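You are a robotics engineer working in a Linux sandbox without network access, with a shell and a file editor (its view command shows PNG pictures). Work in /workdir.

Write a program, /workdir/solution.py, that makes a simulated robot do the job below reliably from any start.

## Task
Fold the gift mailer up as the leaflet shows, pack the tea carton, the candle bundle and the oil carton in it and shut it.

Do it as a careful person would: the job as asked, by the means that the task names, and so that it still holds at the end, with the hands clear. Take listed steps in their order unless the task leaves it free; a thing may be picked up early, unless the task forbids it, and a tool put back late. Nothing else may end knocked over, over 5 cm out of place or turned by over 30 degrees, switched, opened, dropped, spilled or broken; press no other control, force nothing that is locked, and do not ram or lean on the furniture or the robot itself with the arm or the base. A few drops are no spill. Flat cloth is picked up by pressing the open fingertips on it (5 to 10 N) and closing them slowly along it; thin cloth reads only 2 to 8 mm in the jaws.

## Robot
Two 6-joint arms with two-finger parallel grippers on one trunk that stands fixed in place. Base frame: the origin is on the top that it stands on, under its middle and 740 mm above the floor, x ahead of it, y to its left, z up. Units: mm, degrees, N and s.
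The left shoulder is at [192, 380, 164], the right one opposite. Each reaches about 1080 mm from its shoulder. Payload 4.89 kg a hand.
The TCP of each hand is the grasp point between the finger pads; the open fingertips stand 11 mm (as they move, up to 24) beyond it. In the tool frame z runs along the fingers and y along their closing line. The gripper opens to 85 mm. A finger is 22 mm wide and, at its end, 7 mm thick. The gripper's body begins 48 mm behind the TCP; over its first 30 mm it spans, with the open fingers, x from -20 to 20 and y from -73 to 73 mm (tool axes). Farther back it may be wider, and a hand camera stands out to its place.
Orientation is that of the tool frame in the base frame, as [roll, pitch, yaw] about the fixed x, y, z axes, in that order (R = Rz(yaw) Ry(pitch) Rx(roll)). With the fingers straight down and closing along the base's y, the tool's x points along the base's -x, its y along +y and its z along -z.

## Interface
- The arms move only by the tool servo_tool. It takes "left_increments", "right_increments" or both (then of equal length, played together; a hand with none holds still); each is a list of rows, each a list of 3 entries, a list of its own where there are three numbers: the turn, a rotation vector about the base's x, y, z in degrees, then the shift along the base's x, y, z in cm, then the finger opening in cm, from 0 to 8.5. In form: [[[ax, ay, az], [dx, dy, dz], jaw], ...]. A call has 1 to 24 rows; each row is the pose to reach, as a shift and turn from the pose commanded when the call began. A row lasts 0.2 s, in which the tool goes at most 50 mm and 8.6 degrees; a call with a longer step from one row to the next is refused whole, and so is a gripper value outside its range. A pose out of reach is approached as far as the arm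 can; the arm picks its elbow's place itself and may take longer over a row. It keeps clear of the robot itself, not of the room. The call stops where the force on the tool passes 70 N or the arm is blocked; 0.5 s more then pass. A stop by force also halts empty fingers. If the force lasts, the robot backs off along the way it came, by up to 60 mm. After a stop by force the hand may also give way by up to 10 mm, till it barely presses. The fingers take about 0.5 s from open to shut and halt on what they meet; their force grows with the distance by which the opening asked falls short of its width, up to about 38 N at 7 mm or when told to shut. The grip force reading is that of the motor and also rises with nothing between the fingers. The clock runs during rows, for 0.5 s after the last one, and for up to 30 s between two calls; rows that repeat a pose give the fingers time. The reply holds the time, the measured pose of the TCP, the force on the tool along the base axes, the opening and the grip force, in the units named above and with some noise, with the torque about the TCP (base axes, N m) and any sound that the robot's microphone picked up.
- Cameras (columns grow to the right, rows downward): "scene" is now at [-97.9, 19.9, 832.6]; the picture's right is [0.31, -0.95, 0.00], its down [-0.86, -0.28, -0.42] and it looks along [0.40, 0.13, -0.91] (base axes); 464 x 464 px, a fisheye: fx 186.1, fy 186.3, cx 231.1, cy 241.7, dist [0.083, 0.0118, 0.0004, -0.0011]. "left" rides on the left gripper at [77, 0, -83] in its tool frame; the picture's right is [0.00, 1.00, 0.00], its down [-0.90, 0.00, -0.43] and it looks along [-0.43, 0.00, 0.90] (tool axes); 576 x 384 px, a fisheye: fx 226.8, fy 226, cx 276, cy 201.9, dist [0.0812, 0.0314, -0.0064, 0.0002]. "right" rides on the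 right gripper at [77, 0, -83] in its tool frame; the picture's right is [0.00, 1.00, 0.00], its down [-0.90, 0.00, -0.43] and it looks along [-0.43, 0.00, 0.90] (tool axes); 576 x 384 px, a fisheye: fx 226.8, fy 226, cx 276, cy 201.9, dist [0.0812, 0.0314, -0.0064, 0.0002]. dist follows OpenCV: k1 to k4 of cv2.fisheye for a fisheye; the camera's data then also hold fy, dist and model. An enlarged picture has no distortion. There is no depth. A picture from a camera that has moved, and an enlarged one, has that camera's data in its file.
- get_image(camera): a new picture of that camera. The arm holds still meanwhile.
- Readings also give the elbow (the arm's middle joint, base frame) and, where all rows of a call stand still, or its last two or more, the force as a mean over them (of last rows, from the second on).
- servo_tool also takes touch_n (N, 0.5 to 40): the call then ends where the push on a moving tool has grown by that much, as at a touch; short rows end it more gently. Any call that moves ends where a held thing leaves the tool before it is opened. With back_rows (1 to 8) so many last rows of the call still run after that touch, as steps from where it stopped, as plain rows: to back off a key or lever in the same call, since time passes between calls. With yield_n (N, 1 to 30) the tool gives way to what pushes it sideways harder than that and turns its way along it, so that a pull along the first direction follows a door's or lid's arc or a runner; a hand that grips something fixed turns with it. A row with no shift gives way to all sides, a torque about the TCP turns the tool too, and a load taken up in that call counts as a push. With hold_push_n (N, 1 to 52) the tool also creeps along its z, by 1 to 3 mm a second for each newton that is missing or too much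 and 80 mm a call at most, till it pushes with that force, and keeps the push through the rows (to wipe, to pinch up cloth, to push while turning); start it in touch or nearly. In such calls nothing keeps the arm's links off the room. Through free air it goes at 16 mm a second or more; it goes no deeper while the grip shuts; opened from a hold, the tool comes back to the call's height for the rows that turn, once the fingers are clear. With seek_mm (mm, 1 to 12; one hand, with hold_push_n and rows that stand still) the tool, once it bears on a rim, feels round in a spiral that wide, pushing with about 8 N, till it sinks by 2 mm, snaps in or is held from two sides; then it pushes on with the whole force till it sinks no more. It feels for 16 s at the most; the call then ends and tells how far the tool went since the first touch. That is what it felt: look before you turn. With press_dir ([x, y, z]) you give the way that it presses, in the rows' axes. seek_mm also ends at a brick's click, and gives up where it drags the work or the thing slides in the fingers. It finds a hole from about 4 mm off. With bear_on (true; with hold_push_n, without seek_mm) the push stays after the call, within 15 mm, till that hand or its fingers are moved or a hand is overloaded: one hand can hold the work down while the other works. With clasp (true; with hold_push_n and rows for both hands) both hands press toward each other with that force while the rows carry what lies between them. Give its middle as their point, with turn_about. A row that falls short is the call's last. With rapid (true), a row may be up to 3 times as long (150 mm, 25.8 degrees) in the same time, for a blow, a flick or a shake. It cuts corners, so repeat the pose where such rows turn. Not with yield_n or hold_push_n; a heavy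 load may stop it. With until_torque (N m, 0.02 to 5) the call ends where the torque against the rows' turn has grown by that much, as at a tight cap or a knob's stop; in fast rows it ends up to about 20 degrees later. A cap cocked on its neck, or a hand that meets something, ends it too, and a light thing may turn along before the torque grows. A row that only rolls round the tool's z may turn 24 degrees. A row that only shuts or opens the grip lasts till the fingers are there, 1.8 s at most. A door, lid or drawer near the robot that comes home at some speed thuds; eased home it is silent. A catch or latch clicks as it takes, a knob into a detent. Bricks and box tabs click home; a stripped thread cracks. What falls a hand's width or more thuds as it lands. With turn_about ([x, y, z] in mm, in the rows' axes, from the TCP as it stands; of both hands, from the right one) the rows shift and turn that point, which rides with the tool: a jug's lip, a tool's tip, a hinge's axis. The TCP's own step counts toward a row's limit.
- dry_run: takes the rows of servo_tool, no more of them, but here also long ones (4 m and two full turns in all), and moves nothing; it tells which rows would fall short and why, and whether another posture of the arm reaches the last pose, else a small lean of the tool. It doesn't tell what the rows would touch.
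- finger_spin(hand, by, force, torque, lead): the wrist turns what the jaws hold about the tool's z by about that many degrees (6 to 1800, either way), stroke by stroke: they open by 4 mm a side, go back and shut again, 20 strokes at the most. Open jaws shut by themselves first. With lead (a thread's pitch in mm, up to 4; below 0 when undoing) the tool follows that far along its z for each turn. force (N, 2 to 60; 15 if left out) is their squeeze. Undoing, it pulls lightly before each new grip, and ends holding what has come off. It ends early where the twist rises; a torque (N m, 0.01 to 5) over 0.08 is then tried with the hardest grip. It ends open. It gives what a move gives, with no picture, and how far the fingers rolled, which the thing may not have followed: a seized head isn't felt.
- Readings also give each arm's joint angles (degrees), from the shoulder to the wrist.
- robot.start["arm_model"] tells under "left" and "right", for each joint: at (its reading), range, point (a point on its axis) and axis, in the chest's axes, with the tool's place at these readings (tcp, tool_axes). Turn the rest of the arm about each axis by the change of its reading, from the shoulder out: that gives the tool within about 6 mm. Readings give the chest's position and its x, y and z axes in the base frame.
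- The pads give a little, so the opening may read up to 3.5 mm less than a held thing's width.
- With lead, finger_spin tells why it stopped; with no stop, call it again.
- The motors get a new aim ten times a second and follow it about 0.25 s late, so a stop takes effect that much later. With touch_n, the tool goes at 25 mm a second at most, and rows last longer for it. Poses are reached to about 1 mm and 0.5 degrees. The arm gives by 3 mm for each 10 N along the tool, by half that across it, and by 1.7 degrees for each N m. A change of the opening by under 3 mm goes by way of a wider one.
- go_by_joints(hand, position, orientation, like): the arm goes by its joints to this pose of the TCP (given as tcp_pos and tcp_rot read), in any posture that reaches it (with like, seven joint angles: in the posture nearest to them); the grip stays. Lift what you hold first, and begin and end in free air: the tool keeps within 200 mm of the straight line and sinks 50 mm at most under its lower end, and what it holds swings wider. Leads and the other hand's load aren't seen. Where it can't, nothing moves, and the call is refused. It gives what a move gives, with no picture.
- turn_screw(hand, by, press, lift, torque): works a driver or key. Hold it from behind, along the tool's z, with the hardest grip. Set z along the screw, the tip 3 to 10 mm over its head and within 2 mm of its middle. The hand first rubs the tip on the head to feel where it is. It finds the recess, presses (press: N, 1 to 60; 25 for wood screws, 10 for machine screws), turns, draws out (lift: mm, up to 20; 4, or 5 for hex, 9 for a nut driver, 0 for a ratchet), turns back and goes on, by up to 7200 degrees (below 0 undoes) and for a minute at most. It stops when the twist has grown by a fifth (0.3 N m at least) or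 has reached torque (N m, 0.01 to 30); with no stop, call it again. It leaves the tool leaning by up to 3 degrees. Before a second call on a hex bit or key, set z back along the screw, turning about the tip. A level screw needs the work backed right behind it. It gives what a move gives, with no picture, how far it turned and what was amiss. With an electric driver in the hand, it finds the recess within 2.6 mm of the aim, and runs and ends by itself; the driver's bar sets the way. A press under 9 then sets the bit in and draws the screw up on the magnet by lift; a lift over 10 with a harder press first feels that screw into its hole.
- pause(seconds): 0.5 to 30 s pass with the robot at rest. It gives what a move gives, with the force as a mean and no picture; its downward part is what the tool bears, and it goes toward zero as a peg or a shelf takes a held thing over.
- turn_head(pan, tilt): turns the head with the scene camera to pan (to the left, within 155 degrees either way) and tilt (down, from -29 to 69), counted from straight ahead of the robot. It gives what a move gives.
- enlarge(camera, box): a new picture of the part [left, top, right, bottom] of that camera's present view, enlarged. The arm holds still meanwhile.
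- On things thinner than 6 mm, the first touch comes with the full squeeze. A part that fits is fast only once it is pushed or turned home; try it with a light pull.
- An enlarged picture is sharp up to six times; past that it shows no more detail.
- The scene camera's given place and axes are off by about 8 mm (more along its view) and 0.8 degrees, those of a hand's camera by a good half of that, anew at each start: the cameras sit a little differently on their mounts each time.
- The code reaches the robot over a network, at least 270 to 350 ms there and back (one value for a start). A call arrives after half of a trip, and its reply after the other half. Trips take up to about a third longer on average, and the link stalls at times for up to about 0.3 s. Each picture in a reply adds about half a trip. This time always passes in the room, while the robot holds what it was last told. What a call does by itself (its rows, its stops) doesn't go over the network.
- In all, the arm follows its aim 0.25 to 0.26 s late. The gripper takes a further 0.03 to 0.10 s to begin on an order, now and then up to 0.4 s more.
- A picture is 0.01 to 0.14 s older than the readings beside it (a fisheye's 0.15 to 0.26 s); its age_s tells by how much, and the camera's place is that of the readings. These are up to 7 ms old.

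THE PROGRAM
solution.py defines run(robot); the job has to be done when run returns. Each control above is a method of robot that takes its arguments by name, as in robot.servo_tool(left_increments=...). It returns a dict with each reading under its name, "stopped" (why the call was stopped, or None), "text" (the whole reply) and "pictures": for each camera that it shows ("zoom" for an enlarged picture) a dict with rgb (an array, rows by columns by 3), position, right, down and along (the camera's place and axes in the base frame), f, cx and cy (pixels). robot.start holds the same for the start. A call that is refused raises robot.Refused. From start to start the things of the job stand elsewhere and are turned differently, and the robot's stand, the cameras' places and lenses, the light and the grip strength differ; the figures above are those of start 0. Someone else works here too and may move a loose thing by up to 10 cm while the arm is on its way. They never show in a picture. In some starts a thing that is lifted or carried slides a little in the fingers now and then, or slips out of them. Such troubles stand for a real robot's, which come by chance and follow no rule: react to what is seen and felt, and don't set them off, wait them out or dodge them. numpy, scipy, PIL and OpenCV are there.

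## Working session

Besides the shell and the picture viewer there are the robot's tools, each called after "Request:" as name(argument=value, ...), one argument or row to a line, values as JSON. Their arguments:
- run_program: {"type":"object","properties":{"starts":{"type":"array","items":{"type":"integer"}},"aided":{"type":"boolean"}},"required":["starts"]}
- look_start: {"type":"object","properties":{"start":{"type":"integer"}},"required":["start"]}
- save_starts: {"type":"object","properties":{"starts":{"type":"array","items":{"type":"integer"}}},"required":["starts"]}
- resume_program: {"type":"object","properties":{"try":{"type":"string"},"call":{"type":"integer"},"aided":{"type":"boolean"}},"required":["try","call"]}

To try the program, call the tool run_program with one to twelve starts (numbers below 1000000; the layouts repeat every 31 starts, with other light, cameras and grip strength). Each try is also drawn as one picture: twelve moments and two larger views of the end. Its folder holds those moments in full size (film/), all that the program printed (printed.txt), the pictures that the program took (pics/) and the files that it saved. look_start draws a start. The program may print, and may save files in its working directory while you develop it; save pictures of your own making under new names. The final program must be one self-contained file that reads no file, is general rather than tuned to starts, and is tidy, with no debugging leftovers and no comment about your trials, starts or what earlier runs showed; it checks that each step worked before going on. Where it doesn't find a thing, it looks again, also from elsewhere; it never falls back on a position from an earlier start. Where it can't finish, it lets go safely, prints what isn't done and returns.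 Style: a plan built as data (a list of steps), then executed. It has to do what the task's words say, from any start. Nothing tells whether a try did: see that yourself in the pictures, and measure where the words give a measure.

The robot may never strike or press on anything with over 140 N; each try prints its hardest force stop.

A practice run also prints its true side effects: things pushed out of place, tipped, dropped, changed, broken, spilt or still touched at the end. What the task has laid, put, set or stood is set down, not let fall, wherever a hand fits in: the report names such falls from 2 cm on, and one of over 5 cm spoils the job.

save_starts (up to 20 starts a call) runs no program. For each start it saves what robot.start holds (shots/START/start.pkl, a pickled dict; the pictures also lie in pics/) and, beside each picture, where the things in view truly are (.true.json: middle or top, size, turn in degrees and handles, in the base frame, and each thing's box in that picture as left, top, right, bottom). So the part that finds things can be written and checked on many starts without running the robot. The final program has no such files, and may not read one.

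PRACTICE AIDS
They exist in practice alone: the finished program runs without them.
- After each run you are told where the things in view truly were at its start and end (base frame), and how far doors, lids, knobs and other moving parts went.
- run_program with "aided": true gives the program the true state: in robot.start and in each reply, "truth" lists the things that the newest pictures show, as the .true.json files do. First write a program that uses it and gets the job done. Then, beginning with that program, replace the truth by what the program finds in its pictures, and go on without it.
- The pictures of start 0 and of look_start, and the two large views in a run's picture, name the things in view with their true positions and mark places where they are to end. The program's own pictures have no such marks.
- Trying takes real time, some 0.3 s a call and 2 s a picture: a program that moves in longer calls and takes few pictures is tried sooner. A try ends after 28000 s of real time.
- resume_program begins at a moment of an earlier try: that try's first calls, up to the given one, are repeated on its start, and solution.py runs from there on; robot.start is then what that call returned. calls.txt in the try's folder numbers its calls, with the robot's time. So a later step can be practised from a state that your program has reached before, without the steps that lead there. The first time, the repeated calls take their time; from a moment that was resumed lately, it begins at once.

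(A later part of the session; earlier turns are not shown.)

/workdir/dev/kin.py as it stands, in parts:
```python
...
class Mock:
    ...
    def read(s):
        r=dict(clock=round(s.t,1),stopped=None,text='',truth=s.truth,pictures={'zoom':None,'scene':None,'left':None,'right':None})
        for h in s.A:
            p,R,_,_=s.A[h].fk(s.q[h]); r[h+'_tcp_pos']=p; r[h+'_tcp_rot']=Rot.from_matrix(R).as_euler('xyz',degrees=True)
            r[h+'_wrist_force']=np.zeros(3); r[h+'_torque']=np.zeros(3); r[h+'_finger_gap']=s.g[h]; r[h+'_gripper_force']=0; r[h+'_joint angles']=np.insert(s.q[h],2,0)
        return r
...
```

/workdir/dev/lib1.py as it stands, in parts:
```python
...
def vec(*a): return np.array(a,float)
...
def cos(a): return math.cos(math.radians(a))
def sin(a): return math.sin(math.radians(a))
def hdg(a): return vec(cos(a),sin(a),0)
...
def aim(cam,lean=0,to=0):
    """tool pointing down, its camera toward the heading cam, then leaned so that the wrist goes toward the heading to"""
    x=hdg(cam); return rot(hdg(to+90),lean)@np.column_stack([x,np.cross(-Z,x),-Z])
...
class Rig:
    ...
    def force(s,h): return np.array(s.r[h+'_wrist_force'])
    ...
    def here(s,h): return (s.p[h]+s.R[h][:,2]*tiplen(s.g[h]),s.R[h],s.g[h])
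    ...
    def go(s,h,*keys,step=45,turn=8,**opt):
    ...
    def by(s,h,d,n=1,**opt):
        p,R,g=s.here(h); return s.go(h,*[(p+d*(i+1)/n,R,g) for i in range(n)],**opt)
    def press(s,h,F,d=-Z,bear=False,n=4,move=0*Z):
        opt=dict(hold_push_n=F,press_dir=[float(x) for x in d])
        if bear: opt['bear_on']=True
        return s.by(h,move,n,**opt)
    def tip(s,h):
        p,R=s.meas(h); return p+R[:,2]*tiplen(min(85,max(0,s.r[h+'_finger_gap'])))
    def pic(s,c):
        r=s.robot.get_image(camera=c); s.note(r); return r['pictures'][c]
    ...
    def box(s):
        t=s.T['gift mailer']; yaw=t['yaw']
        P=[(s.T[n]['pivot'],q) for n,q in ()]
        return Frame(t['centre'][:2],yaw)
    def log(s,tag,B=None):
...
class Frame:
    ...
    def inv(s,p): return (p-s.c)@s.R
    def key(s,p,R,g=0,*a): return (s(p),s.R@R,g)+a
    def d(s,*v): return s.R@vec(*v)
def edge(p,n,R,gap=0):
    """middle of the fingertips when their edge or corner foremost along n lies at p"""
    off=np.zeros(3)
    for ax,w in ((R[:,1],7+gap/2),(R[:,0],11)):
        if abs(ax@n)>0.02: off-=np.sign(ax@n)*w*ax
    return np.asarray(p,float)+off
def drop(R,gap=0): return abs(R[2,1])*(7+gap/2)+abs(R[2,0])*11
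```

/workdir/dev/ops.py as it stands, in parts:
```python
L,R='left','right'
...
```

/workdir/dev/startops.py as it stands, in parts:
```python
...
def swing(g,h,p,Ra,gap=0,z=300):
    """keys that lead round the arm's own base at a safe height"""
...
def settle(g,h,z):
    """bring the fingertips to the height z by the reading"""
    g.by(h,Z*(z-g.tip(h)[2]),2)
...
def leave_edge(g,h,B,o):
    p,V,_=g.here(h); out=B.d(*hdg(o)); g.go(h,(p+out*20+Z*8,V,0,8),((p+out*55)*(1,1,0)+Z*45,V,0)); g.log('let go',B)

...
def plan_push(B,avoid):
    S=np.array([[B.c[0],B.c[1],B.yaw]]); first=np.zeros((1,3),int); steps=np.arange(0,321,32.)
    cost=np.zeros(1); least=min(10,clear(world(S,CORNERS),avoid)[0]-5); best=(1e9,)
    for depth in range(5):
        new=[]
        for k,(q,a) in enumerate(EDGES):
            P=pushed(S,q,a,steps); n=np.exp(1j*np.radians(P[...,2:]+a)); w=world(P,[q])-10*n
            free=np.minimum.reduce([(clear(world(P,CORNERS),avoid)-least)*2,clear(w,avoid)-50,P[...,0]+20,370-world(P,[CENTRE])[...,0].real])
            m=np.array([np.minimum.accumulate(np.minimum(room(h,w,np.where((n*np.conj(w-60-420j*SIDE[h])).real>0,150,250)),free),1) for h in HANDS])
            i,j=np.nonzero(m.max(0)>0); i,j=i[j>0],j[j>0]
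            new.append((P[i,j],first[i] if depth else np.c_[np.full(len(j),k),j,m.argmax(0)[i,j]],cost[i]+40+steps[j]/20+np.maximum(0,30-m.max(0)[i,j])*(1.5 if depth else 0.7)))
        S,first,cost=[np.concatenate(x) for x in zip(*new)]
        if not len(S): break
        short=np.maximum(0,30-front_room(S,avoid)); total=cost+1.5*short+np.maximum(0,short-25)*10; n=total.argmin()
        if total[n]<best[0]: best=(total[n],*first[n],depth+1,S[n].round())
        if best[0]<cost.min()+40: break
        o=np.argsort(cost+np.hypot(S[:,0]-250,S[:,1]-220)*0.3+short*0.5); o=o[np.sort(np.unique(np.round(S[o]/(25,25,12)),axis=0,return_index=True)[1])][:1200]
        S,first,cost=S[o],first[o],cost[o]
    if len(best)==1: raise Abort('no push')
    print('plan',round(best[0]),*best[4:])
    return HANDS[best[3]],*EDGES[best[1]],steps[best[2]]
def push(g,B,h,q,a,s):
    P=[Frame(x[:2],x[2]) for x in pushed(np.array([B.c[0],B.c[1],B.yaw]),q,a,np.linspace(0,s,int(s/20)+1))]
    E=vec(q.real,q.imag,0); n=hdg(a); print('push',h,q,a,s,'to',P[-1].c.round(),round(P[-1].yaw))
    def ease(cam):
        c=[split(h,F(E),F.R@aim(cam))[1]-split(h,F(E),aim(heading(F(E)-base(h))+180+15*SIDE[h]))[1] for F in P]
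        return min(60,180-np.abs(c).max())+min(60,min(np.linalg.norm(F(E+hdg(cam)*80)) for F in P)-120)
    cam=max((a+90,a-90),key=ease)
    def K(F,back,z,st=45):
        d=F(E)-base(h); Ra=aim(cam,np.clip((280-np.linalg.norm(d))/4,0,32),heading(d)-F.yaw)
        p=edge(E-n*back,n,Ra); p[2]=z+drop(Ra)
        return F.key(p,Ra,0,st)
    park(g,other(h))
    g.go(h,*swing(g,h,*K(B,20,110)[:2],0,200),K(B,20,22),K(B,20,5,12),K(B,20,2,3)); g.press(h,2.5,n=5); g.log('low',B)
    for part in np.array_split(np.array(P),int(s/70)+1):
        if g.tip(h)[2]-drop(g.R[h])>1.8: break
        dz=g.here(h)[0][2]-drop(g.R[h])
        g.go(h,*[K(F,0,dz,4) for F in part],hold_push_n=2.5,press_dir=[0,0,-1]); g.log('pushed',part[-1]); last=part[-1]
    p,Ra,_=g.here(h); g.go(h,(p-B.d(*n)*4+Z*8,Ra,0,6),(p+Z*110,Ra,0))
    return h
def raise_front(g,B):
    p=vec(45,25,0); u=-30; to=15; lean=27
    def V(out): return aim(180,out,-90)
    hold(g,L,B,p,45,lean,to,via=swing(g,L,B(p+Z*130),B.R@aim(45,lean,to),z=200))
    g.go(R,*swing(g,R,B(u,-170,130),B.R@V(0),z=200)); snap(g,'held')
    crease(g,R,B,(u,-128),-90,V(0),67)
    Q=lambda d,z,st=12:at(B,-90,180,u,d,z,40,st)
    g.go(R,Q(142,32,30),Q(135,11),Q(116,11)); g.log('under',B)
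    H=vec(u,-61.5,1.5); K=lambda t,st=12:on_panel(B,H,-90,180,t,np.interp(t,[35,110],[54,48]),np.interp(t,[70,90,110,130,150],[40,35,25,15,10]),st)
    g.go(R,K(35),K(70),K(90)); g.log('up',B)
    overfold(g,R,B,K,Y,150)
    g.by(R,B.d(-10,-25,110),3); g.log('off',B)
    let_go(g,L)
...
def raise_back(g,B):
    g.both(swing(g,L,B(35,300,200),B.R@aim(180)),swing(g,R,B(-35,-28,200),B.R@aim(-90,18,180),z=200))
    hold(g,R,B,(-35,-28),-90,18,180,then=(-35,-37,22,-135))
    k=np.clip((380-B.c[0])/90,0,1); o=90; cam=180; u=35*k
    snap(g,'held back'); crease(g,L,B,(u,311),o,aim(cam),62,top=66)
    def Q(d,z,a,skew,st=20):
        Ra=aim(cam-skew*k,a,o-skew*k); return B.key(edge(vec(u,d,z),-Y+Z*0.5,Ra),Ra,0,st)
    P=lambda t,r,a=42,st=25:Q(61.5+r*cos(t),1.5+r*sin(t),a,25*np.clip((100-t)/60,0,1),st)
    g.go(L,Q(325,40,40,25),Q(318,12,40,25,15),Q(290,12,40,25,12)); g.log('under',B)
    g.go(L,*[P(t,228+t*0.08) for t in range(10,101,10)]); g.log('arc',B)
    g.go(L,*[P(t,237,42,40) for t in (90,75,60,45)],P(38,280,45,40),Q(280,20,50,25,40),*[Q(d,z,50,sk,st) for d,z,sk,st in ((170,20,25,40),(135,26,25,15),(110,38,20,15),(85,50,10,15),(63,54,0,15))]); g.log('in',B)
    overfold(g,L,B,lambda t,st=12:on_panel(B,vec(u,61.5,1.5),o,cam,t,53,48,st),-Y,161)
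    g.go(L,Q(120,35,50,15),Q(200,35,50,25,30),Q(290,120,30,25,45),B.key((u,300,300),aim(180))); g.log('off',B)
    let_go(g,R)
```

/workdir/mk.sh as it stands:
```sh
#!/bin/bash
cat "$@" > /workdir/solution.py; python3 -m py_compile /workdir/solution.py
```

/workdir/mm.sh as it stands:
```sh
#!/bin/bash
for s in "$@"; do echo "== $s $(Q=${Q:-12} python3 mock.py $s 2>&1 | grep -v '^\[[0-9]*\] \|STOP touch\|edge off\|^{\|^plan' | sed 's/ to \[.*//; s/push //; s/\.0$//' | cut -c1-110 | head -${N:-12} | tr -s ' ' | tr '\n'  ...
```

View /workdir/pics/t1.png

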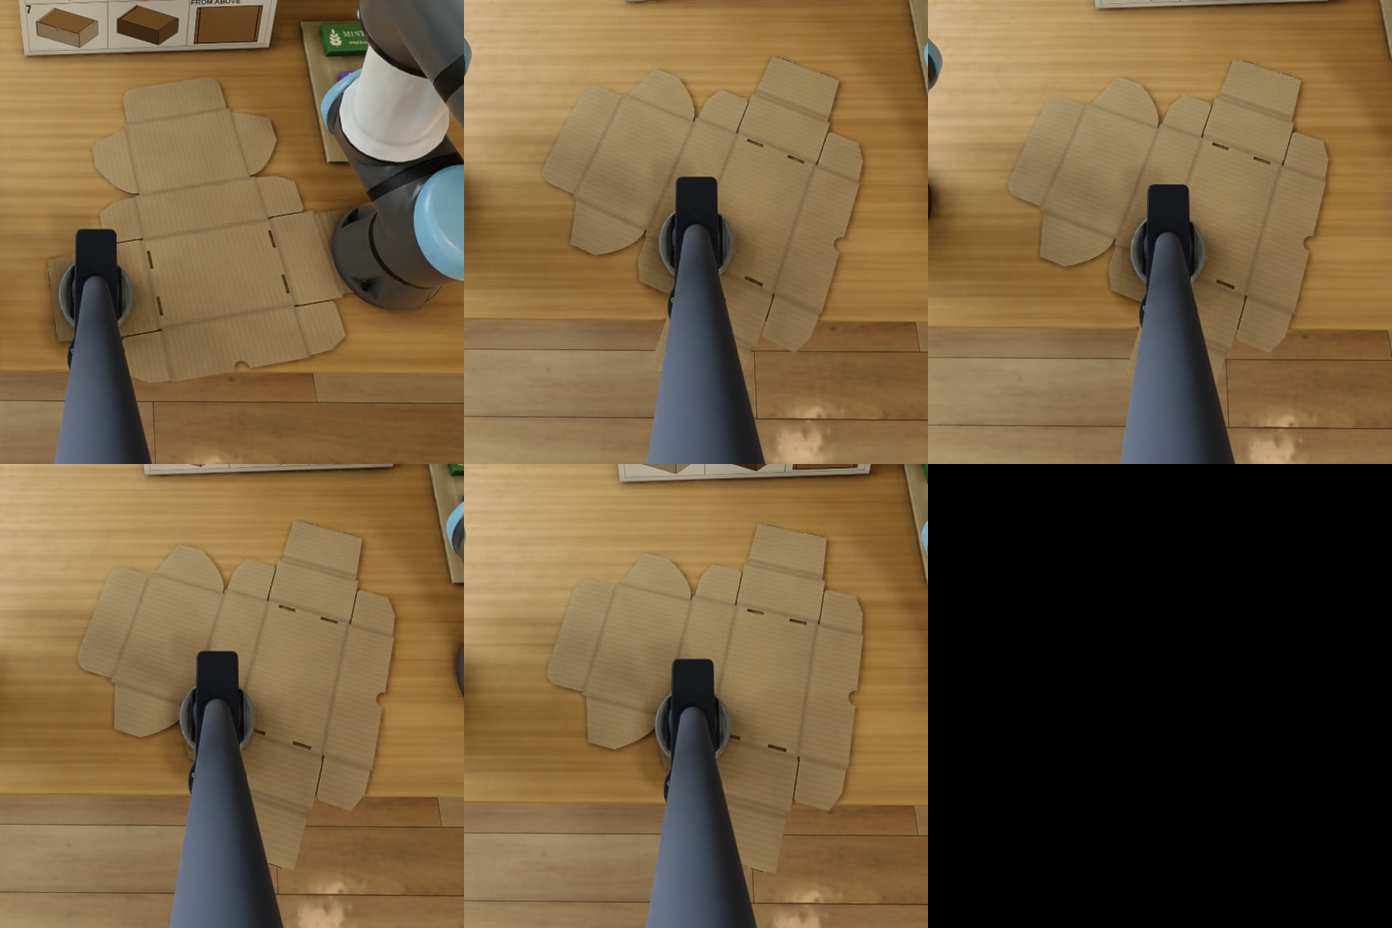

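```bash
cd /workdir && cat > dev/e8.py <<'E'
def run(robot):
    g=Rig(robot); h=R; g.wide=None
    g.pic('scene'); B=g.box(); q,a=205-56j,90
    E=vec(q.real,q.imag,0); n=hdg(a); Ra=aim(180)
    def K(F,back,z,st=45):
        p=edge(E-n*back,n,Ra); p[2]=z+drop(Ra); return F.key(p,Ra,0,st)
    g.go(h,*swing(g,h,*K(B,6,110)[:2],0,200),K(B,6,25),K(B,6,5,12),K(B,6,2,3)); g.press(h,2.5,n=5)
    try:
        for i in range(26):
            g.press(h,2.5,n=2,move=B.d(*n)*1.5); t=B.inv(g.tip(h)); f=g.force(h)@B.R; m=g.T['gift mailer']
            print(t.round(1),f.round(1),g.r['right_finger_gap'],m['centre'],m['yaw'],[ (k[:9],v['now']) for k,v in g.T.items() if abs(v.get('now',0))>0.15])
    except Abort: g.log('x',B)
E
./mk.sh dev/lib1.py dev/ops.py dev/startops.py dev/e8.py
```

```text
(no output)
```

Request:
resume_program(
  try="053_start22",
  call=38,
  aided=true,
)

```text
start 22: the program ran to its end; ended at 161 s after 29 calls; force stops 0; side effects: gift right inner is still touched; picture: runs/055_start22/film.png
truly, at the start (base frame, mm): gift mailer middle [36.0, -175.0, 2.0], turned -80.0 degrees; tea carton middle [418.0, -441.0, 18.0], turned -87.0 degrees; gift mailer inside top [40.0, -174.0, 3.0], turned -80.0 degrees; candle bundle middle [258.0, -443.0, 18.0], turned -92.0 degrees; oil carton middle [338.0, -442.0, 20.0], turned -87.0 degrees; mailer leaflet middle [500.0, -85.0, 133.0], turned -88.0 degrees; gift mailer tuck flap middle [312.0, -129.0, 2.0], turned to -0.0 degrees (shut 90.0, open 0.0); gift mailer lid middle [223.0, -144.0, 2.0], turned to 0.0 degrees (shut 90.0, open 0.0); gift mailer left lid wing middle [205.0, -33.0, 2.0], turned to 0.0 degrees (shut 90.0, open 0.0); gift mailer right lid wing middle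 [242.0, -254.0, 2.0], turned to 0.0 degrees (shut 90.0, open 0.0)
truly, at the end (base frame, mm): gift mailer middle [77.0, -90.0, 2.0], turned -7.0 degrees; tea carton middle [418.0, -441.0, 18.0], turned -87.0 degrees; gift mailer inside top [77.0, -86.0, 3.0], turned -7.0 degrees; candle bundle middle [258.0, -443.0, 18.0], turned -92.0 degrees; oil carton middle [338.0, -442.0, 20.0], turned -87.0 degrees; gift mailer right inner wall middle [282.0, -116.0, 2.0], turned to 0.1 degrees (shut 90.0, open 0.0); gift mailer right wall top middle [245.0, -111.0, 2.0], turned to -0.1 degrees (shut 90.0, open 0.0); gift mailer right front ear middle [187.0, -199.0, 2.0], turned to 0.0 degrees (shut 90.0, open 0.0); gift mailer right outer wall middle [208.0, -106.0, 2.0], turned to 0.0 degrees (shut 90.0, open 0.0); gift mailer right back ear middle [210.0, -12.0, 2.0], turned to 0.0 degrees (shut 90.0, open 0.0); gift mailer front wall middle [65.0, -184.0, 2.0], turned to 0.1 degrees (shut 90.0, open 0.0); mailer leaflet middle [500.0, -85.0, 133.0], turned -88.0 degrees; gift mailer back wall middle [89.0, 5.0, 2.0], turned to -0.0 degrees (shut 90.0, open 0.0); gift mailer right lid wing middle [212.0, 85.0, 2.0], turned to 0.0 degrees (shut 90.0, open 0.0); order board middle [333.0, -442.0, 4.0], turned -89.0 degrees; gift mailer left front ear middle [-57.0, -168.0, 2.0], turned to 0.0 degrees (shut 90.0, open 0.0)
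truly, parts that move: gift mailer tuck flap turns from 90 (shut) to 0 (open) degrees: -0 at the start, -0 to -0 on the way, -0 at the end; gift mailer lid turns from 90 (shut) to 0 (open) degrees: 0 at the start, 0 to 0 on the way, 0 at the end; gift mailer left lid wing turns from 90 (shut) to 0 (open) degrees: 0 at the start, 0 to 0 on the way, 0 at the end; gift mailer right lid wing turns from 90 (shut) to 0 (open) degrees: 0 at the start, 0 to 0 on the way, 0 at the end; gift mailer right inner wall turns from 90 (shut) to 0 (open) degrees: 0.1 at the start, 0.1 to 0.1 on the way, 0.1 at the end; gift mailer right wall top turns from 90 (shut) to 0 (open) degrees: -0.1 at the start, -0.1 to -0.1 on the way, -0.1 at the end; gift mailer right front ear turns from 90 (shut) to 0 (open) degrees: 0 at the start, 0 to 0 on the way, 0 at the end; gift mailer right outer wall turns from 90 (shut) to 0 (open) degrees: 0 at the start, 0 to 0 on the way, 0 at the end
[ 2.064e+02 -6.750e+01 -1.000e-01] [-0.4 -3.3  3.9] 0.1 [72.0, -105.0, 2.0] -13.0 []
[ 2.058e+02 -6.580e+01 -1.000e-01] [-0.6 -2.4  3.8] 0.1 [72.0, -105.0, 2.0] -13.0 []
[ 2.051e+02 -6.380e+01 -1.000e-01] [-0.2  0.1  1.2] 0.1 [72.0, -105.0, 2.0] -13.0 []
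[206.1 -62.5  -0. ] [ 0.7 -2.8  3. ] 0.1 [72.0, -104.0, 2.0] -13.0 []
[ 2.06e+02 -6.10e+01 -2.00e-01] [-0.1  0.2  0.9] 0.1 [73.0, -104.0, 2.0] -13.0 []
[ 2.056e+02 -5.920e+01 -1.000e-01] [-0.5 -1.7  2.9] 0.1 [73.0, -103.0, 2.0] -12.0 []
[205.2 -58.2  -0. ] [-0.  -2.6  3.8] 0.1 [73.0, -102.0, 2.0] -12.0 []
[ 2.058e+02 -5.640e+01 -1.000e-01] [-0.6 -1.2  3. ] 0.1 [73.0, -102.0, 2.0] -12.0 []
[ 2.055e+02 -5.480e+01  1.000e-01] [-0.5  0.5  0.7] 0.1 [73.0, -101.0, 2.0] -12.0 []
[ 2.053e+02 -5.360e+01 -1.000e-01] [-0.3 -2.4  4.2] 0.1 [74.0, -100.0, 2.0] -11.0 []
[205.8 -51.2  -0. ] [-1.1 -0.8  3. ] 0.1 [74.0, -99.0, 2.0] -11.0 []
[205.6 -50.7  -0. ] [ 0.1 -1.8  3.7] 0.1 [74.0, -99.0, 2.0] -11.0 []
[ 2.05e+02 -4.82e+01 -1.00e-01] [-1.6 -0.7  1.4] 0.1 [74.0, -98.0, 2.0] -10.0 []
[ 2.05e+02 -4.76e+01 -1.00e-01] [ 0.2 -2.5  3.4] 0.1 [74.0, -98.0, 2.0] -10.0 []
[ 2.056e+02 -4.540e+01  1.000e-01] [-0.1 -0.2  0.4] 0.1 [75.0, -97.0, 2.0] -10.0 []
[ 2.054e+02 -4.420e+01 -2.000e-01] [ 0.7 -2.4  3. ] 0.1 [75.0, -96.0, 2.0] -10.0 []
[ 2.054e+02 -4.270e+01 -2.000e-01] [ 0.3 -2.2  3.5] 0.1 [75.0, -96.0, 2.0] -10.0 []
[ 2.054e+02 -4.100e+01  1.000e-01] [-0.6 -2.8  2.9] 0.1 [75.0, -95.0, 2.0] -9.0 []
[204.6 -38.8  -0. ] [-0.4 -0.2 -0.2] 0.1 [76.0, -94.0, 2.0] -9.0 []
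[ 2.047e+02 -3.840e+01  1.000e-01] [-0.8 -1.1  4.7] 0.1 [76.0, -94.0, 2.0] -9.0 []
[205.1 -36.4  -0. ] [-0.4 -0.3 -0.2] 0.1 [76.0, -93.0, 2.0] -8.0 []
[ 2.047e+02 -3.510e+01  2.000e-01] [ 0.1 -2.   4.2] 0.1 [76.0, -93.0, 2.0] -8.0 []
[205.1 -32.5  -0. ] [1.5 1.2 0.7] 0.1 [76.0, -91.0, 2.0] -8.0 []
[205.  -32.1  -0. ] [-0.3 -2.6  3.1] 0.1 [77.0, -91.0, 2.0] -8.0 []
[205.  -30.4  -0. ] [ 0.3 -0.8  0.3] 0.1 [77.0, -90.0, 2.0] -7.0 []
[204.6 -28.8  -0. ] [ 0.  -1.8  3.5] 0.1 [77.0, -90.0, 2.0] -7.0 []
```

```bash
cd /workdir && cat > dev/e8.py <<'E'
def run(robot):
    np.set_printoptions(suppress=True)
    g=Rig(robot); h=R; g.wide=None
    g.pic('scene'); B=g.box(); a=90; E=vec(-50,-128,0); n=hdg(a)
    for name,cam,lean,gap in (('back',180,0,0),('fwd15',180,15,0),('pad',180,-5,60),('xface',270,0,0),('xfwd12',270,12,0)):
        Ra=aim(cam,lean,a); out=[]
        def K(back,z,st=45):
            if gap: p=E-n*back+n*gap/2*cos(lean)
            else: p=edge(E-n*back,n,Ra)
            p[2]=z+drop(Ra,gap); return B.key(p,Ra,gap,st)
        try:
            g.go(h,K(6,25),K(6,5,12),K(6,2,3)); g.press(h,2.5,n=6); z0=g.tip(h)[2]-drop(Ra,gap)
            for z in (0.6,1.2,1.8,2.4):
                g.go(h,K(5,z0+z,3),K(5,z0+z)); settle(g,h,z0+z+drop(Ra,gap)); z1=g.tip(h)[2]-drop(Ra,gap)-z0
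                g.by(h,B.d(*n)*8,8); t=B.inv(g.tip(h)-K(0,z0)[0]+B.c); f=g.force(h)@B.R
                out.append(f"z{z1:.1f}->{t[2]:.1f} in {t[1]:.1f} F {f[1]:.1f},{f[2]:.1f}")
                g.by(h,-B.d(*n)*8,4)
        except Abort: out.append('SPIKE')
        g.by(h,Z*25,3)
        print(name,round(z0,1),' | '.join(out))
E
./mk.sh dev/lib1.py dev/ops.py dev/startops.py dev/e8.py
```

```text
(no output)
```

Request:
resume_program(
  try="051_start9",
  call=25,
  aided=true,
)

```text
start 9: the program ran to its end; ended at 236 s after 96 calls; force stops 0; side effects: gift is still touched; picture: runs/056_start9/film.png
truly, at the start (base frame, mm): gift mailer middle [332.0, 233.0, 2.0], turned 114.0 degrees; tea carton middle [236.0, 669.0, 18.0], turned 79.0 degrees; gift mailer inside top [328.0, 232.0, 3.0], turned 114.0 degrees; candle bundle middle [392.0, 634.0, 18.0], turned 74.0 degrees; oil carton middle [314.0, 652.0, 20.0], turned 79.0 degrees; gift mailer left inner wall middle [416.0, 45.0, 2.0], turned to 0.0 degrees (shut 90.0, open 0.0); gift mailer left wall top middle [401.0, 78.0, 2.0], turned to 0.0 degrees (shut 90.0, open 0.0); gift mailer left outer wall middle [386.0, 112.0, 2.0], turned to 0.0 degrees (shut 90.0, open 0.0); gift mailer left front ear middle [468.0, 160.0, 2.0], turned to -0.0 degrees (shut 90.0, open 0.0); gift mailer left back ear middle [296.0, 83.0, 2.0], turned to 0.0 degrees (shut 90.0, open 0.0); gift mailer front wall middle [418.0, 272.0, 2.0], turned to 0.0 degrees (shut 90.0, open 0.0); gift mailer left lid wing middle [204.0, 53.0, 2.0], turned to 0.0 degrees (shut 90.0, open 0.0); gift mailer back wall middle [244.0, 194.0, 2.0], turned to -0.0 degrees (shut 90.0, open 0.0); order board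 middle [319.0, 651.0, 4.0], turned 77.0 degrees; gift mailer lid middle [159.0, 155.0, 2.0], turned to 0.0 degrees (shut 90.0, open 0.0)
truly, at the end (base frame, mm): gift mailer middle [267.0, 88.0, 2.0], turned 43.0 degrees; gift mailer inside top [264.0, 91.0, 3.0], turned 43.0 degrees; candle bundle middle [392.0, 634.0, 18.0], turned 74.0 degrees; oil carton middle [314.0, 652.0, 20.0], turned 79.0 degrees; gift mailer front wall middle [332.0, 19.0, 2.0], turned to 0.0 degrees (shut 90.0, open 0.0); gift mailer right outer wall middle [364.0, 179.0, 2.0], turned to 0.1 degrees (shut 90.0, open 0.0); gift mailer back wall middle [202.0, 158.0, 2.0], turned to 0.0 degrees (shut 90.0, open 0.0); gift mailer right back ear middle [292.0, 241.0, 2.0], turned to 0.1 degrees (shut 90.0, open 0.0); gift mailer left front ear middle [242.0, -64.0, 2.0], turned to 0.0 degrees (shut 90.0, open 0.0); gift mailer right wall top middle [391.0, 204.0, 2.0], turned to -0.2 degrees (shut 90.0, open 0.0); gift mailer right front ear middle [421.0, 103.0, 2.0], turned to 0.1 degrees (shut 90.0, open 0.0); gift mailer right inner wall middle [418.0, 229.0, 2.0], turned to 0.1 degrees (shut 90.0, open 0.0); gift mailer left outer wall middle [170.0, -2.0, 2.0], turned to 0.1 degrees (shut 90.0, open 0.0); gift mailer lid middle [138.0, 227.0, 2.0], turned to -0.0 degrees (shut 90.0, open 0.0); gift mailer right lid wing middle [219.0, 304.0, 2.0], turned to 0.0 degrees (shut 90.0, open 0.0); gift mailer left back ear middle [113.0, 73.0, 2.0], turned to 0.1 degrees (shut 90.0, open 0.0)
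truly, parts that move: gift mailer left inner wall turns from 90 (shut) to 0 (open) degrees: 0 at the start, 0 to 0 on the way, 0 at the end; gift mailer left wall top turns from 90 (shut) to 0 (open) degrees: 0 at the start, 0 to 0 on the way, -0 at the end; gift mailer left outer wall turns from 90 (shut) to 0 (open) degrees: 0 at the start, 0 to 0.2 on the way, 0.1 at the end; gift mailer left front ear turns from 90 (shut) to 0 (open) degrees: -0 at the start, -0 to -0 on the way, 0 at the end; gift mailer left back ear turns from 90 (shut) to 0 (open) degrees: 0 at the start, 0 to 0.1 on the way, 0.1 at the end; gift mailer front wall turns from 90 (shut) to 0 (open) degrees: 0 at the start, 0 to 0.7 on the way, 0 at the end; gift mailer left lid wing turns from 90 (shut) to 0 (open) degrees: 0 at the start, 0 to 0 on the way, 0 at the end; gift mailer back wall turns from 90 (shut) to 0 (open) degrees: -0 at the start, -0 to -0 on the way, 0 at the end
back -0.0 z0.3->0.1 in 0.4 F -8.2,0.3 | z1.2->2.7 in 1.8 F -1.1,4.0 | z1.0->2.9 in 3.0 F -2.6,3.9 | z2.5->2.8 in 2.7 F -1.0,2.4
fwd15 -0.9 z0.1->0.5 in -0.2 F -11.2,3.3 | z1.3->2.6 in 2.5 F -1.9,3.6 | z1.9->2.9 in 1.5 F -2.1,3.0 | z3.1->2.9 in 2.7 F -2.5,2.9
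pad -0.3 z0.0->0.7 in 0.2 F -9.3,0.0 | z1.7->2.6 in 2.5 F -1.1,2.9 | z1.4->2.9 in 3.0 F -1.1,2.3 | z2.1->3.1 in 3.2 F -0.1,0.3
xface 0.2 z1.1->0.7 in -1.0 F -10.6,-0.4 | z1.7->2.2 in -0.5 F -12.7,0.1 | z2.0->2.2 in 0.1 F -9.5,0.9 | z1.9->2.6 in 0.2 F -9.3,0.1
xfwd12 0.0 z0.0->0.5 in -0.4 F -10.5,-0.2 | z1.3->0.8 in -0.0 F -9.4,0.6 | z2.3->2.0 in 0.2 F -9.0,0.1 | z2.2->3.1 in 3.1 F 0.1,0.1
```

```bash
cd /workdir && cat > dev/e8.py <<'E'
def run(robot):
    g=Rig(robot); h=R; g.wide=None
    g.pic('scene'); B=g.box(); V=aim(270); O=-Y; F=9; Lf=67; out=B.d(*O)
    P=vec(-40,-128-11-6,0)
    g.go(h,B.key(P+Z*22,V),B.key(P+Z*5,V,0,12),B.key(P+Z*0.4,V,0,3))
    why=g.by(h,-out*14,12,touch_n=4); g.log('touch',B)
    f=g.force(h)@out; g.by(h,-out*(F-f)/4.5,2); g.log('edge',B)
    c0=B.inv(g.here(h)[0])
    C=lambda t:c0+Z*Lf*sin(t)-O*Lf*(1-cos(t))
    for a in range(0,70,10):
        g.go(h,*[B.key(C(t),V,0) for t in np.linspace(a,a+10,5)[1:]],hold_push_n=F,press_dir=B.d(*(-O*cos(a+5)-Z*sin(a+5))).tolist()); g.log('lifted',B)
    leave_edge(g,h,B,-90)
E
./mk.sh dev/lib1.py dev/ops.py dev/startops.py dev/e8.py
```

```text
(no output)
```

Request:
resume_program(
  try="051_start9",
  call=25,
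  aided=true,
)

```text
start 9: the program ran to its end; ended at 95 s after 12 calls; force stops 0; side effects: gift is still touched; picture: runs/057_start9/film.png
truly, at the start (base frame, mm): gift mailer middle [332.0, 233.0, 2.0], turned 114.0 degrees; tea carton middle [236.0, 669.0, 18.0], turned 79.0 degrees; gift mailer inside top [328.0, 232.0, 3.0], turned 114.0 degrees; candle bundle middle [392.0, 634.0, 18.0], turned 74.0 degrees; oil carton middle [314.0, 652.0, 20.0], turned 79.0 degrees; gift mailer left inner wall middle [416.0, 45.0, 2.0], turned to 0.0 degrees (shut 90.0, open 0.0); gift mailer left wall top middle [401.0, 78.0, 2.0], turned to 0.0 degrees (shut 90.0, open 0.0); gift mailer left outer wall middle [386.0, 112.0, 2.0], turned to 0.0 degrees (shut 90.0, open 0.0); gift mailer left front ear middle [468.0, 160.0, 2.0], turned to -0.0 degrees (shut 90.0, open 0.0); gift mailer left back ear middle [296.0, 83.0, 2.0], turned to 0.0 degrees (shut 90.0, open 0.0); gift mailer front wall middle [418.0, 272.0, 2.0], turned to 0.0 degrees (shut 90.0, open 0.0); gift mailer left lid wing middle [204.0, 53.0, 2.0], turned to 0.0 degrees (shut 90.0, open 0.0); gift mailer back wall middle [244.0, 194.0, 2.0], turned to -0.0 degrees (shut 90.0, open 0.0); order board middle [319.0, 651.0, 4.0], turned 77.0 degrees; gift mailer lid middle [159.0, 155.0, 2.0], turned to 0.0 degrees (shut 90.0, open 0.0)
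truly, at the end (base frame, mm): gift mailer middle [267.0, 87.0, 2.0], turned 44.0 degrees; gift mailer inside top [264.0, 90.0, 3.0], turned 44.0 degrees; candle bundle middle [392.0, 634.0, 18.0], turned 74.0 degrees; oil carton middle [314.0, 652.0, 20.0], turned 79.0 degrees; gift mailer right outer wall middle [362.0, 180.0, 2.0], turned to 0.1 degrees (shut 90.0, open 0.0); gift mailer back wall middle [200.0, 156.0, 2.0], turned to 0.0 degrees (shut 90.0, open 0.0); gift mailer front wall middle [334.0, 19.0, 2.0], turned to 0.0 degrees (shut 90.0, open 0.0); gift mailer right back ear middle [289.0, 240.0, 2.0], turned to 0.0 degrees (shut 90.0, open 0.0); gift mailer left front ear middle [245.0, -66.0, 2.0], turned to 0.0 degrees (shut 90.0, open 0.0); gift mailer right wall top middle [389.0, 206.0, 2.0], turned to -0.2 degrees (shut 90.0, open 0.0); gift mailer right front ear middle [421.0, 105.0, 2.0], turned to 0.1 degrees (shut 90.0, open 0.0); gift mailer right inner wall middle [415.0, 231.0, 2.0], turned to 0.2 degrees (shut 90.0, open 0.0); gift mailer lid middle [135.0, 223.0, 2.0], turned to -0.0 degrees (shut 90.0, open 0.0); gift mailer right lid wing middle [215.0, 302.0, 2.0], turned to 0.0 degrees (shut 90.0, open 0.0); gift mailer left outer wall middle [172.0, -5.0, 2.0], turned to 0.0 degrees (shut 90.0, open 0.0); gift mailer left back ear middle [114.0, 69.0, 2.0], turned to 0.0 degrees (shut 90.0, open 0.0)
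truly, parts that move: gift mailer left inner wall turns from 90 (shut) to 0 (open) degrees: 0 at the start, 0 to 0 on the way, 0 at the end; gift mailer left wall top turns from 90 (shut) to 0 (open) degrees: 0 at the start, 0 to 0 on the way, 0 at the end; gift mailer left outer wall turns from 90 (shut) to 0 (open) degrees: 0 at the start, 0 to 0 on the way, 0 at the end; gift mailer left front ear turns from 90 (shut) to 0 (open) degrees: -0 at the start, -0 to -0 on the way, 0 at the end; gift mailer left back ear turns from 90 (shut) to 0 (open) degrees: 0 at the start, 0 to 0 on the way, 0 at the end; gift mailer front wall turns from 90 (shut) to 0 (open) degrees: 0 at the start, 0 to 8.2 on the way, 0 at the end; gift mailer left lid wing turns from 90 (shut) to 0 (open) degrees: 0 at the start, 0 to 0 on the way, 0 at the end; gift mailer back wall turns from 90 (shut) to 0 (open) degrees: -0 at the start, -0 to -0 on the way, 0 at the end
STOP stopped in row 3 (right hand): the force on the tool changed by as much as was asked; the commanded pose now lies on the row's line, as far along as t
[3] touch t=80.0 L:43.8,25.5,6.7 F(-6.0,6.9,41.5) g0 R:-39.6,-144.3,0.5 F(0.1,0.1,0.2) g0 | 267,87,2 y44 t0 
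[4] edge t=81.2 L:43.8,25.5,6.7 F(-6.1,6.5,41.5) g0 R:-39.8,-142.9,0.2 F(0.6,0.3,0.3) g0 | 267,87,2 y44 t0 
[5] lifted t=82.8 L:43.9,25.4,6.7 F(-5.7,7.2,41.6) g0 R:-39.4,-139.3,11.4 F(-0.3,-9.5,-0.6) g0 | 267,87,2 y44 t0 FW=8
[6] lifted t=84.5 L:43.9,25.4,6.7 F(-6.0,6.3,41.9) g0 R:-39.8,-131.0,21.6 F(-0.2,0.1,0.2) g0 | 267,87,2 y44 t0 
[7] lifted t=86.1 L:43.9,25.4,6.7 F(-5.5,6.8,40.9) g0 R:-39.7,-124.2,29.3 F(-0.5,0.5,1.1) g0 | 267,87,2 y44 t0 
[8] lifted t=87.8 L:44.0,25.4,6.7 F(-6.0,6.0,42.2) g0 R:-40.1,-119.4,37.8 F(0.3,0.7,-1.3) g0 | 267,87,2 y44 t0 
[9] lifted t=89.5 L:44.0,25.4,6.7 F(-5.6,6.6,41.2) g0 R:-39.6,-111.2,43.6 F(-1.1,0.1,0.4) g0 | 267,87,2 y44 t0 
[10] lifted t=91.1 L:44.1,25.3,6.7 F(-5.3,6.8,41.3) g0 R:-39.5,-103.2,49.1 F(-0.5,0.5,-0.2) g0 | 267,87,2 y44 t0 
[11] lifted t=92.7 L:44.1,25.3,6.7 F(-7.0,5.7,41.8) g0 R:-40.0,-93.2,52.2 F(0.3,0.3,0.7) g0 | 267,87,2 y44 t0 
[12] let go t=94.4 L:44.1,25.3,6.7 F(-6.2,6.4,41.2) g0 R:-40.5,-149.1,45.7 F(0.7,0.6,0.0) g0 | 267,87,2 y44 t0
```

```bash
cd /workdir && python3 - <<'E'
s=open('dev/e8.py').read()
s=s.replace("""    why=g.by(h,-out*14,12,touch_n=4); g.log('touch',B)
    f=g.force(h)@out; g.by(h,-out*(F-f)/4.5,2); g.log('edge',B)
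""","""    g.press(h,2.5,n=4); d=6+F/4.5
    for i in range(5):
        g.press(h,2.5,n=max(2,int(d/2)),move=-out*d); g.log('edge',B)
        f=g.force(h)@out
        if f>F-2.5: break
        d=min(3,(F-f)/4)
""")
open('dev/e8.py','w').write(s)
E
./mk.sh dev/lib1.py dev/ops.py dev/startops.py dev/e8.py
```

```text
(no output)
```

Request:
resume_program(
  try="051_start9",
  call=25,
  aided=true,
)

```text
start 9: the program ran to its end; ended at 95 s after 12 calls; force stops 0; side effects: gift is still touched; picture: runs/058_start9/film.png
truly, at the start (base frame, mm): gift mailer middle [332.0, 233.0, 2.0], turned 114.0 degrees; tea carton middle [236.0, 669.0, 18.0], turned 79.0 degrees; gift mailer inside top [328.0, 232.0, 3.0], turned 114.0 degrees; candle bundle middle [392.0, 634.0, 18.0], turned 74.0 degrees; oil carton middle [314.0, 652.0, 20.0], turned 79.0 degrees; gift mailer left inner wall middle [416.0, 45.0, 2.0], turned to 0.0 degrees (shut 90.0, open 0.0); gift mailer left wall top middle [401.0, 78.0, 2.0], turned to 0.0 degrees (shut 90.0, open 0.0); gift mailer left outer wall middle [386.0, 112.0, 2.0], turned to 0.0 degrees (shut 90.0, open 0.0); gift mailer left front ear middle [468.0, 160.0, 2.0], turned to -0.0 degrees (shut 90.0, open 0.0); gift mailer left back ear middle [296.0, 83.0, 2.0], turned to 0.0 degrees (shut 90.0, open 0.0); gift mailer front wall middle [418.0, 272.0, 2.0], turned to 0.0 degrees (shut 90.0, open 0.0); gift mailer left lid wing middle [204.0, 53.0, 2.0], turned to 0.0 degrees (shut 90.0, open 0.0); gift mailer back wall middle [244.0, 194.0, 2.0], turned to -0.0 degrees (shut 90.0, open 0.0); order board middle [319.0, 651.0, 4.0], turned 77.0 degrees; gift mailer lid middle [159.0,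 155.0, 2.0], turned to 0.0 degrees (shut 90.0, open 0.0)
truly, at the end (base frame, mm): gift mailer middle [267.0, 87.0, 2.0], turned 44.0 degrees; gift mailer inside top [264.0, 90.0, 3.0], turned 44.0 degrees; candle bundle middle [392.0, 634.0, 18.0], turned 74.0 degrees; oil carton middle [314.0, 652.0, 20.0], turned 79.0 degrees; gift mailer right outer wall middle [362.0, 179.0, 2.0], turned to 0.1 degrees (shut 90.0, open 0.0); gift mailer back wall middle [200.0, 156.0, 2.0], turned to 0.0 degrees (shut 90.0, open 0.0); gift mailer front wall middle [333.0, 19.0, 5.0], turned to 6.5 degrees (shut 90.0, open 0.0); gift mailer right back ear middle [289.0, 240.0, 2.0], turned to 0.0 degrees (shut 90.0, open 0.0); gift mailer left front ear middle [244.0, -65.0, 5.0], turned to 0.0 degrees (shut 90.0, open 0.0); gift mailer right wall top middle [389.0, 205.0, 2.0], turned to -0.2 degrees (shut 90.0, open 0.0); gift mailer right front ear middle [420.0, 105.0, 5.0], turned to 0.1 degrees (shut 90.0, open 0.0); gift mailer right inner wall middle [415.0, 231.0, 2.0], turned to 0.2 degrees (shut 90.0, open 0.0); gift mailer lid middle [135.0, 224.0, 2.0], turned to -0.0 degrees (shut 90.0, open 0.0); gift mailer right lid wing middle [216.0, 302.0, 2.0], turned to 0.0 degrees (shut 90.0, open 0.0); gift mailer left outer wall middle [172.0, -5.0, 2.0], turned to 0.0 degrees (shut 90.0, open 0.0); gift mailer left back ear middle [113.0, 70.0, 2.0], turned to 0.0 degrees (shut 90.0, open 0.0)
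truly, parts that move: gift mailer left inner wall turns from 90 (shut) to 0 (open) degrees: 0 at the start, 0 to 0 on the way, 0 at the end; gift mailer left wall top turns from 90 (shut) to 0 (open) degrees: 0 at the start, 0 to 0 on the way, 0 at the end; gift mailer left outer wall turns from 90 (shut) to 0 (open) degrees: 0 at the start, 0 to 0 on the way, 0 at the end; gift mailer left front ear turns from 90 (shut) to 0 (open) degrees: -0 at the start, -0 to -0 on the way, 0 at the end; gift mailer left back ear turns from 90 (shut) to 0 (open) degrees: 0 at the start, 0 to 0 on the way, 0 at the end; gift mailer front wall turns from 90 (shut) to 0 (open) degrees: 0 at the start, 0 to 20 on the way, 6.5 at the end; gift mailer left lid wing turns from 90 (shut) to 0 (open) degrees: 0 at the start, 0 to 0 on the way, 0 at the end; gift mailer back wall turns from 90 (shut) to 0 (open) degrees: -0 at the start, -0 to -0 on the way, 0 at the end
[4] edge t=81.9 L:43.8,25.5,6.7 F(-6.8,7.4,42.3) g0 R:-39.4,-140.5,0.3 F(-0.0,-8.1,2.5) g0 | 267,87,2 y44 t0 
[5] lifted t=83.5 L:43.8,25.5,6.7 F(-5.4,7.4,41.2) g0 R:-39.6,-139.4,10.3 F(0.2,-8.9,-0.7) g0 | 267,87,2 y44 t0 FW=9
[6] lifted t=85.2 L:43.9,25.6,6.7 F(-6.3,7.3,41.6) g0 R:-39.8,-136.0,23.5 F(-1.8,-8.9,-0.2) g0 | 267,87,2 y44 t0 FW=20
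[7] lifted t=86.9 L:44.0,25.5,6.7 F(-6.5,6.7,41.4) g0 R:-38.9,-128.3,33.7 F(1.1,0.2,-1.3) g0 | 267,87,2 y44 t0 FW=6
[8] lifted t=88.5 L:44.0,25.5,6.7 F(-6.9,7.9,41.5) g0 R:-39.8,-116.0,38.2 F(-0.5,0.3,-0.7) g0 | 267,87,2 y44 t0 FW=6
[9] lifted t=90.1 L:44.0,25.5,6.7 F(-5.4,7.0,40.9) g0 R:-39.2,-108.6,43.5 F(-0.1,0.1,0.7) g0 | 267,87,2 y44 t0 FW=6
[10] lifted t=91.8 L:44.0,25.5,6.7 F(-5.9,6.1,41.4) g0 R:-39.7,-100.2,48.9 F(-1.2,-0.1,-1.1) g0 | 267,87,2 y44 t0 FW=6
[11] lifted t=93.6 L:44.1,25.4,6.7 F(-4.6,6.4,42.0) g0 R:-39.8,-91.5,52.8 F(-0.3,-0.2,-1.0) g0 | 267,87,2 y44 t0 FW=6
[12] let go t=95.2 L:44.1,25.4,6.7 F(-4.8,6.4,42.5) g0 R:-39.8,-146.3,45.2 F(-0.1,-0.4,-0.3) g0 | 267,87,2 y44 t0 FW=6
```

```bash
cd /workdir && python3 - <<'E'
s=open('dev/lib1.py').read()
s=s.replace("def drop(R,gap=0): return abs(R[2,1])*(7+gap/2)+abs(R[2,0])*11","def drop(R,gap=0):\n    x,y,z=np.abs(R[2]); return 11*x+(3.5+gap/2)*y+3.5*(math.hypot(y,z)-z)")
open('dev/lib1.py','w').write(s)
s=open('dev/startops.py').read()
s=s.replace("cam=max((a+90,a-90),key=ease)","cam=max((a,a+180),key=ease)")
s=s.replace("real>0,150,250))","real>0,150,275))")
a=s.index("    g.go(h,*swing(g,h,*K(B,20,110)"); b=s.index("    p,Ra,_=g.here(h); g.go(h,(p-B.d(*n)*4")
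s=s[:a]+'''    g.go(h,*swing(g,h,*K(B,16,110)[:2],0,200),K(B,16,22),K(B,16,5,12),K(B,16,0.8,3),K(B,16,0.8)); g.log('low',B)
    for part in np.array_split(np.array(P),int(s/100)+1):
        if g.tip(h)[2]-drop(g.R[h])>2.5 and g.force(h)[2]>1.5: break
        g.go(h,*[K(F,0,0.8,5) for F in part]); g.log('pushed',part[-1])
'''+s[b:]
s=s.replace("g.go(R,Q(142,32,30),Q(135,11),Q(116,11)); g.log('under',B)","g.go(R,Q(142,32,30),Q(135,10),Q(123,11,6),Q(117,22,6)); g.log('under',B)")
s=s.replace("g.go(L,Q(325,40,40,25),Q(318,12,40,25,15),Q(290,12,40,25,12)); g.log('under',B)\n    g.go(L,*[P(t,228+t*0.08) for t in range(10,101,10)])","g.go(L,Q(325,40,40,25),Q(319,11,40,25,15),Q(305,12,40,25,6),P(7,238,42,8),P(13,231,42,12)); g.log('under',B)\n    g.go(L,*[P(t,228+t*0.08) for t in range(20,101,10)])")
open('dev/startops.py','w').write(s)
E
./mk.sh dev/lib1.py dev/ops.py dev/startops.py dev/e4.py; N=14 ./mm.sh 22 29 6 24 30 17 3 12; rm -f snap_*.json
```

```text
== 22 [ 36. -175. -80.] -135 right (137+171j) 147 320 [ 59. -82. -22.] -71 right (205-56j) 90 256  !! 12: right elbow 1  !! 13: right elbow 1  !! 14: right elbow 2 [104. 3. 21.] -34 right (-152-92j) 0 160  !! 21: right.palm-mast -10 [187. 59. 47.] 22 
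== 29 [ 198. 299. -175.] -390 left (137+171j) 147 64 [ 213. 286. -163.] -385 left (-70-128j) 90 224 [250. 120. 168.] -340 left (152-92j) 180 288 [394. 17. 121.] -196 left (-137+171j) 33 192  !! 27: left joint5 -2  !! 28: left joint5 -3  !! 29: left joint5 -3  !! 30: left joint5 -3 [340. 41. 86.] -92 left (-205-56j) 90 256 
== 6 [ 107. -189. -85.] -150 right (152+92j) 180 96 [ 95. -106. -78.] -129 right (137+171j) 147 256 [119. -32. -32.] -38 right (30-128j) 90 256  !! 16: right elbow 2 [230. 181. -15.] 32  !! 42: right.cam-mast 2 
== 24 [ 54. -183. -101.] -198 right (82+288j) 180 128 [ 54. -166. -80.] -133 right (137+171j) 147 288 [ 78. -83. -27.] -62 right (30-128j) 90 320 [185. 197. -6.] 12  !! 46: right.cam-mast -13  !! 47: right.cam-mast -6 
== 30 [339. 263. 37.] -2 left (152+92j) 180 64 [296. 228. 41.] 31 
== 17 [300. 289. 76.] -63 left (-205-56j) 90 96 [263. 285. 60.] -29 left (205+56j) 270 96 [279. 250. 43.] 31 
== 3 [272. 383. 94.] -117 left (152-92j) 180 160 [256. 284. 67.] -56 left (205+56j) 270 128 [281. 238. 45.] 30 
== 12 [326. 399. 77.] -85 left (-205-56j) 90 96 [289. 395. 61.] -34 left (205+56j) 270 96 [306. 359. 44.] 5 
```

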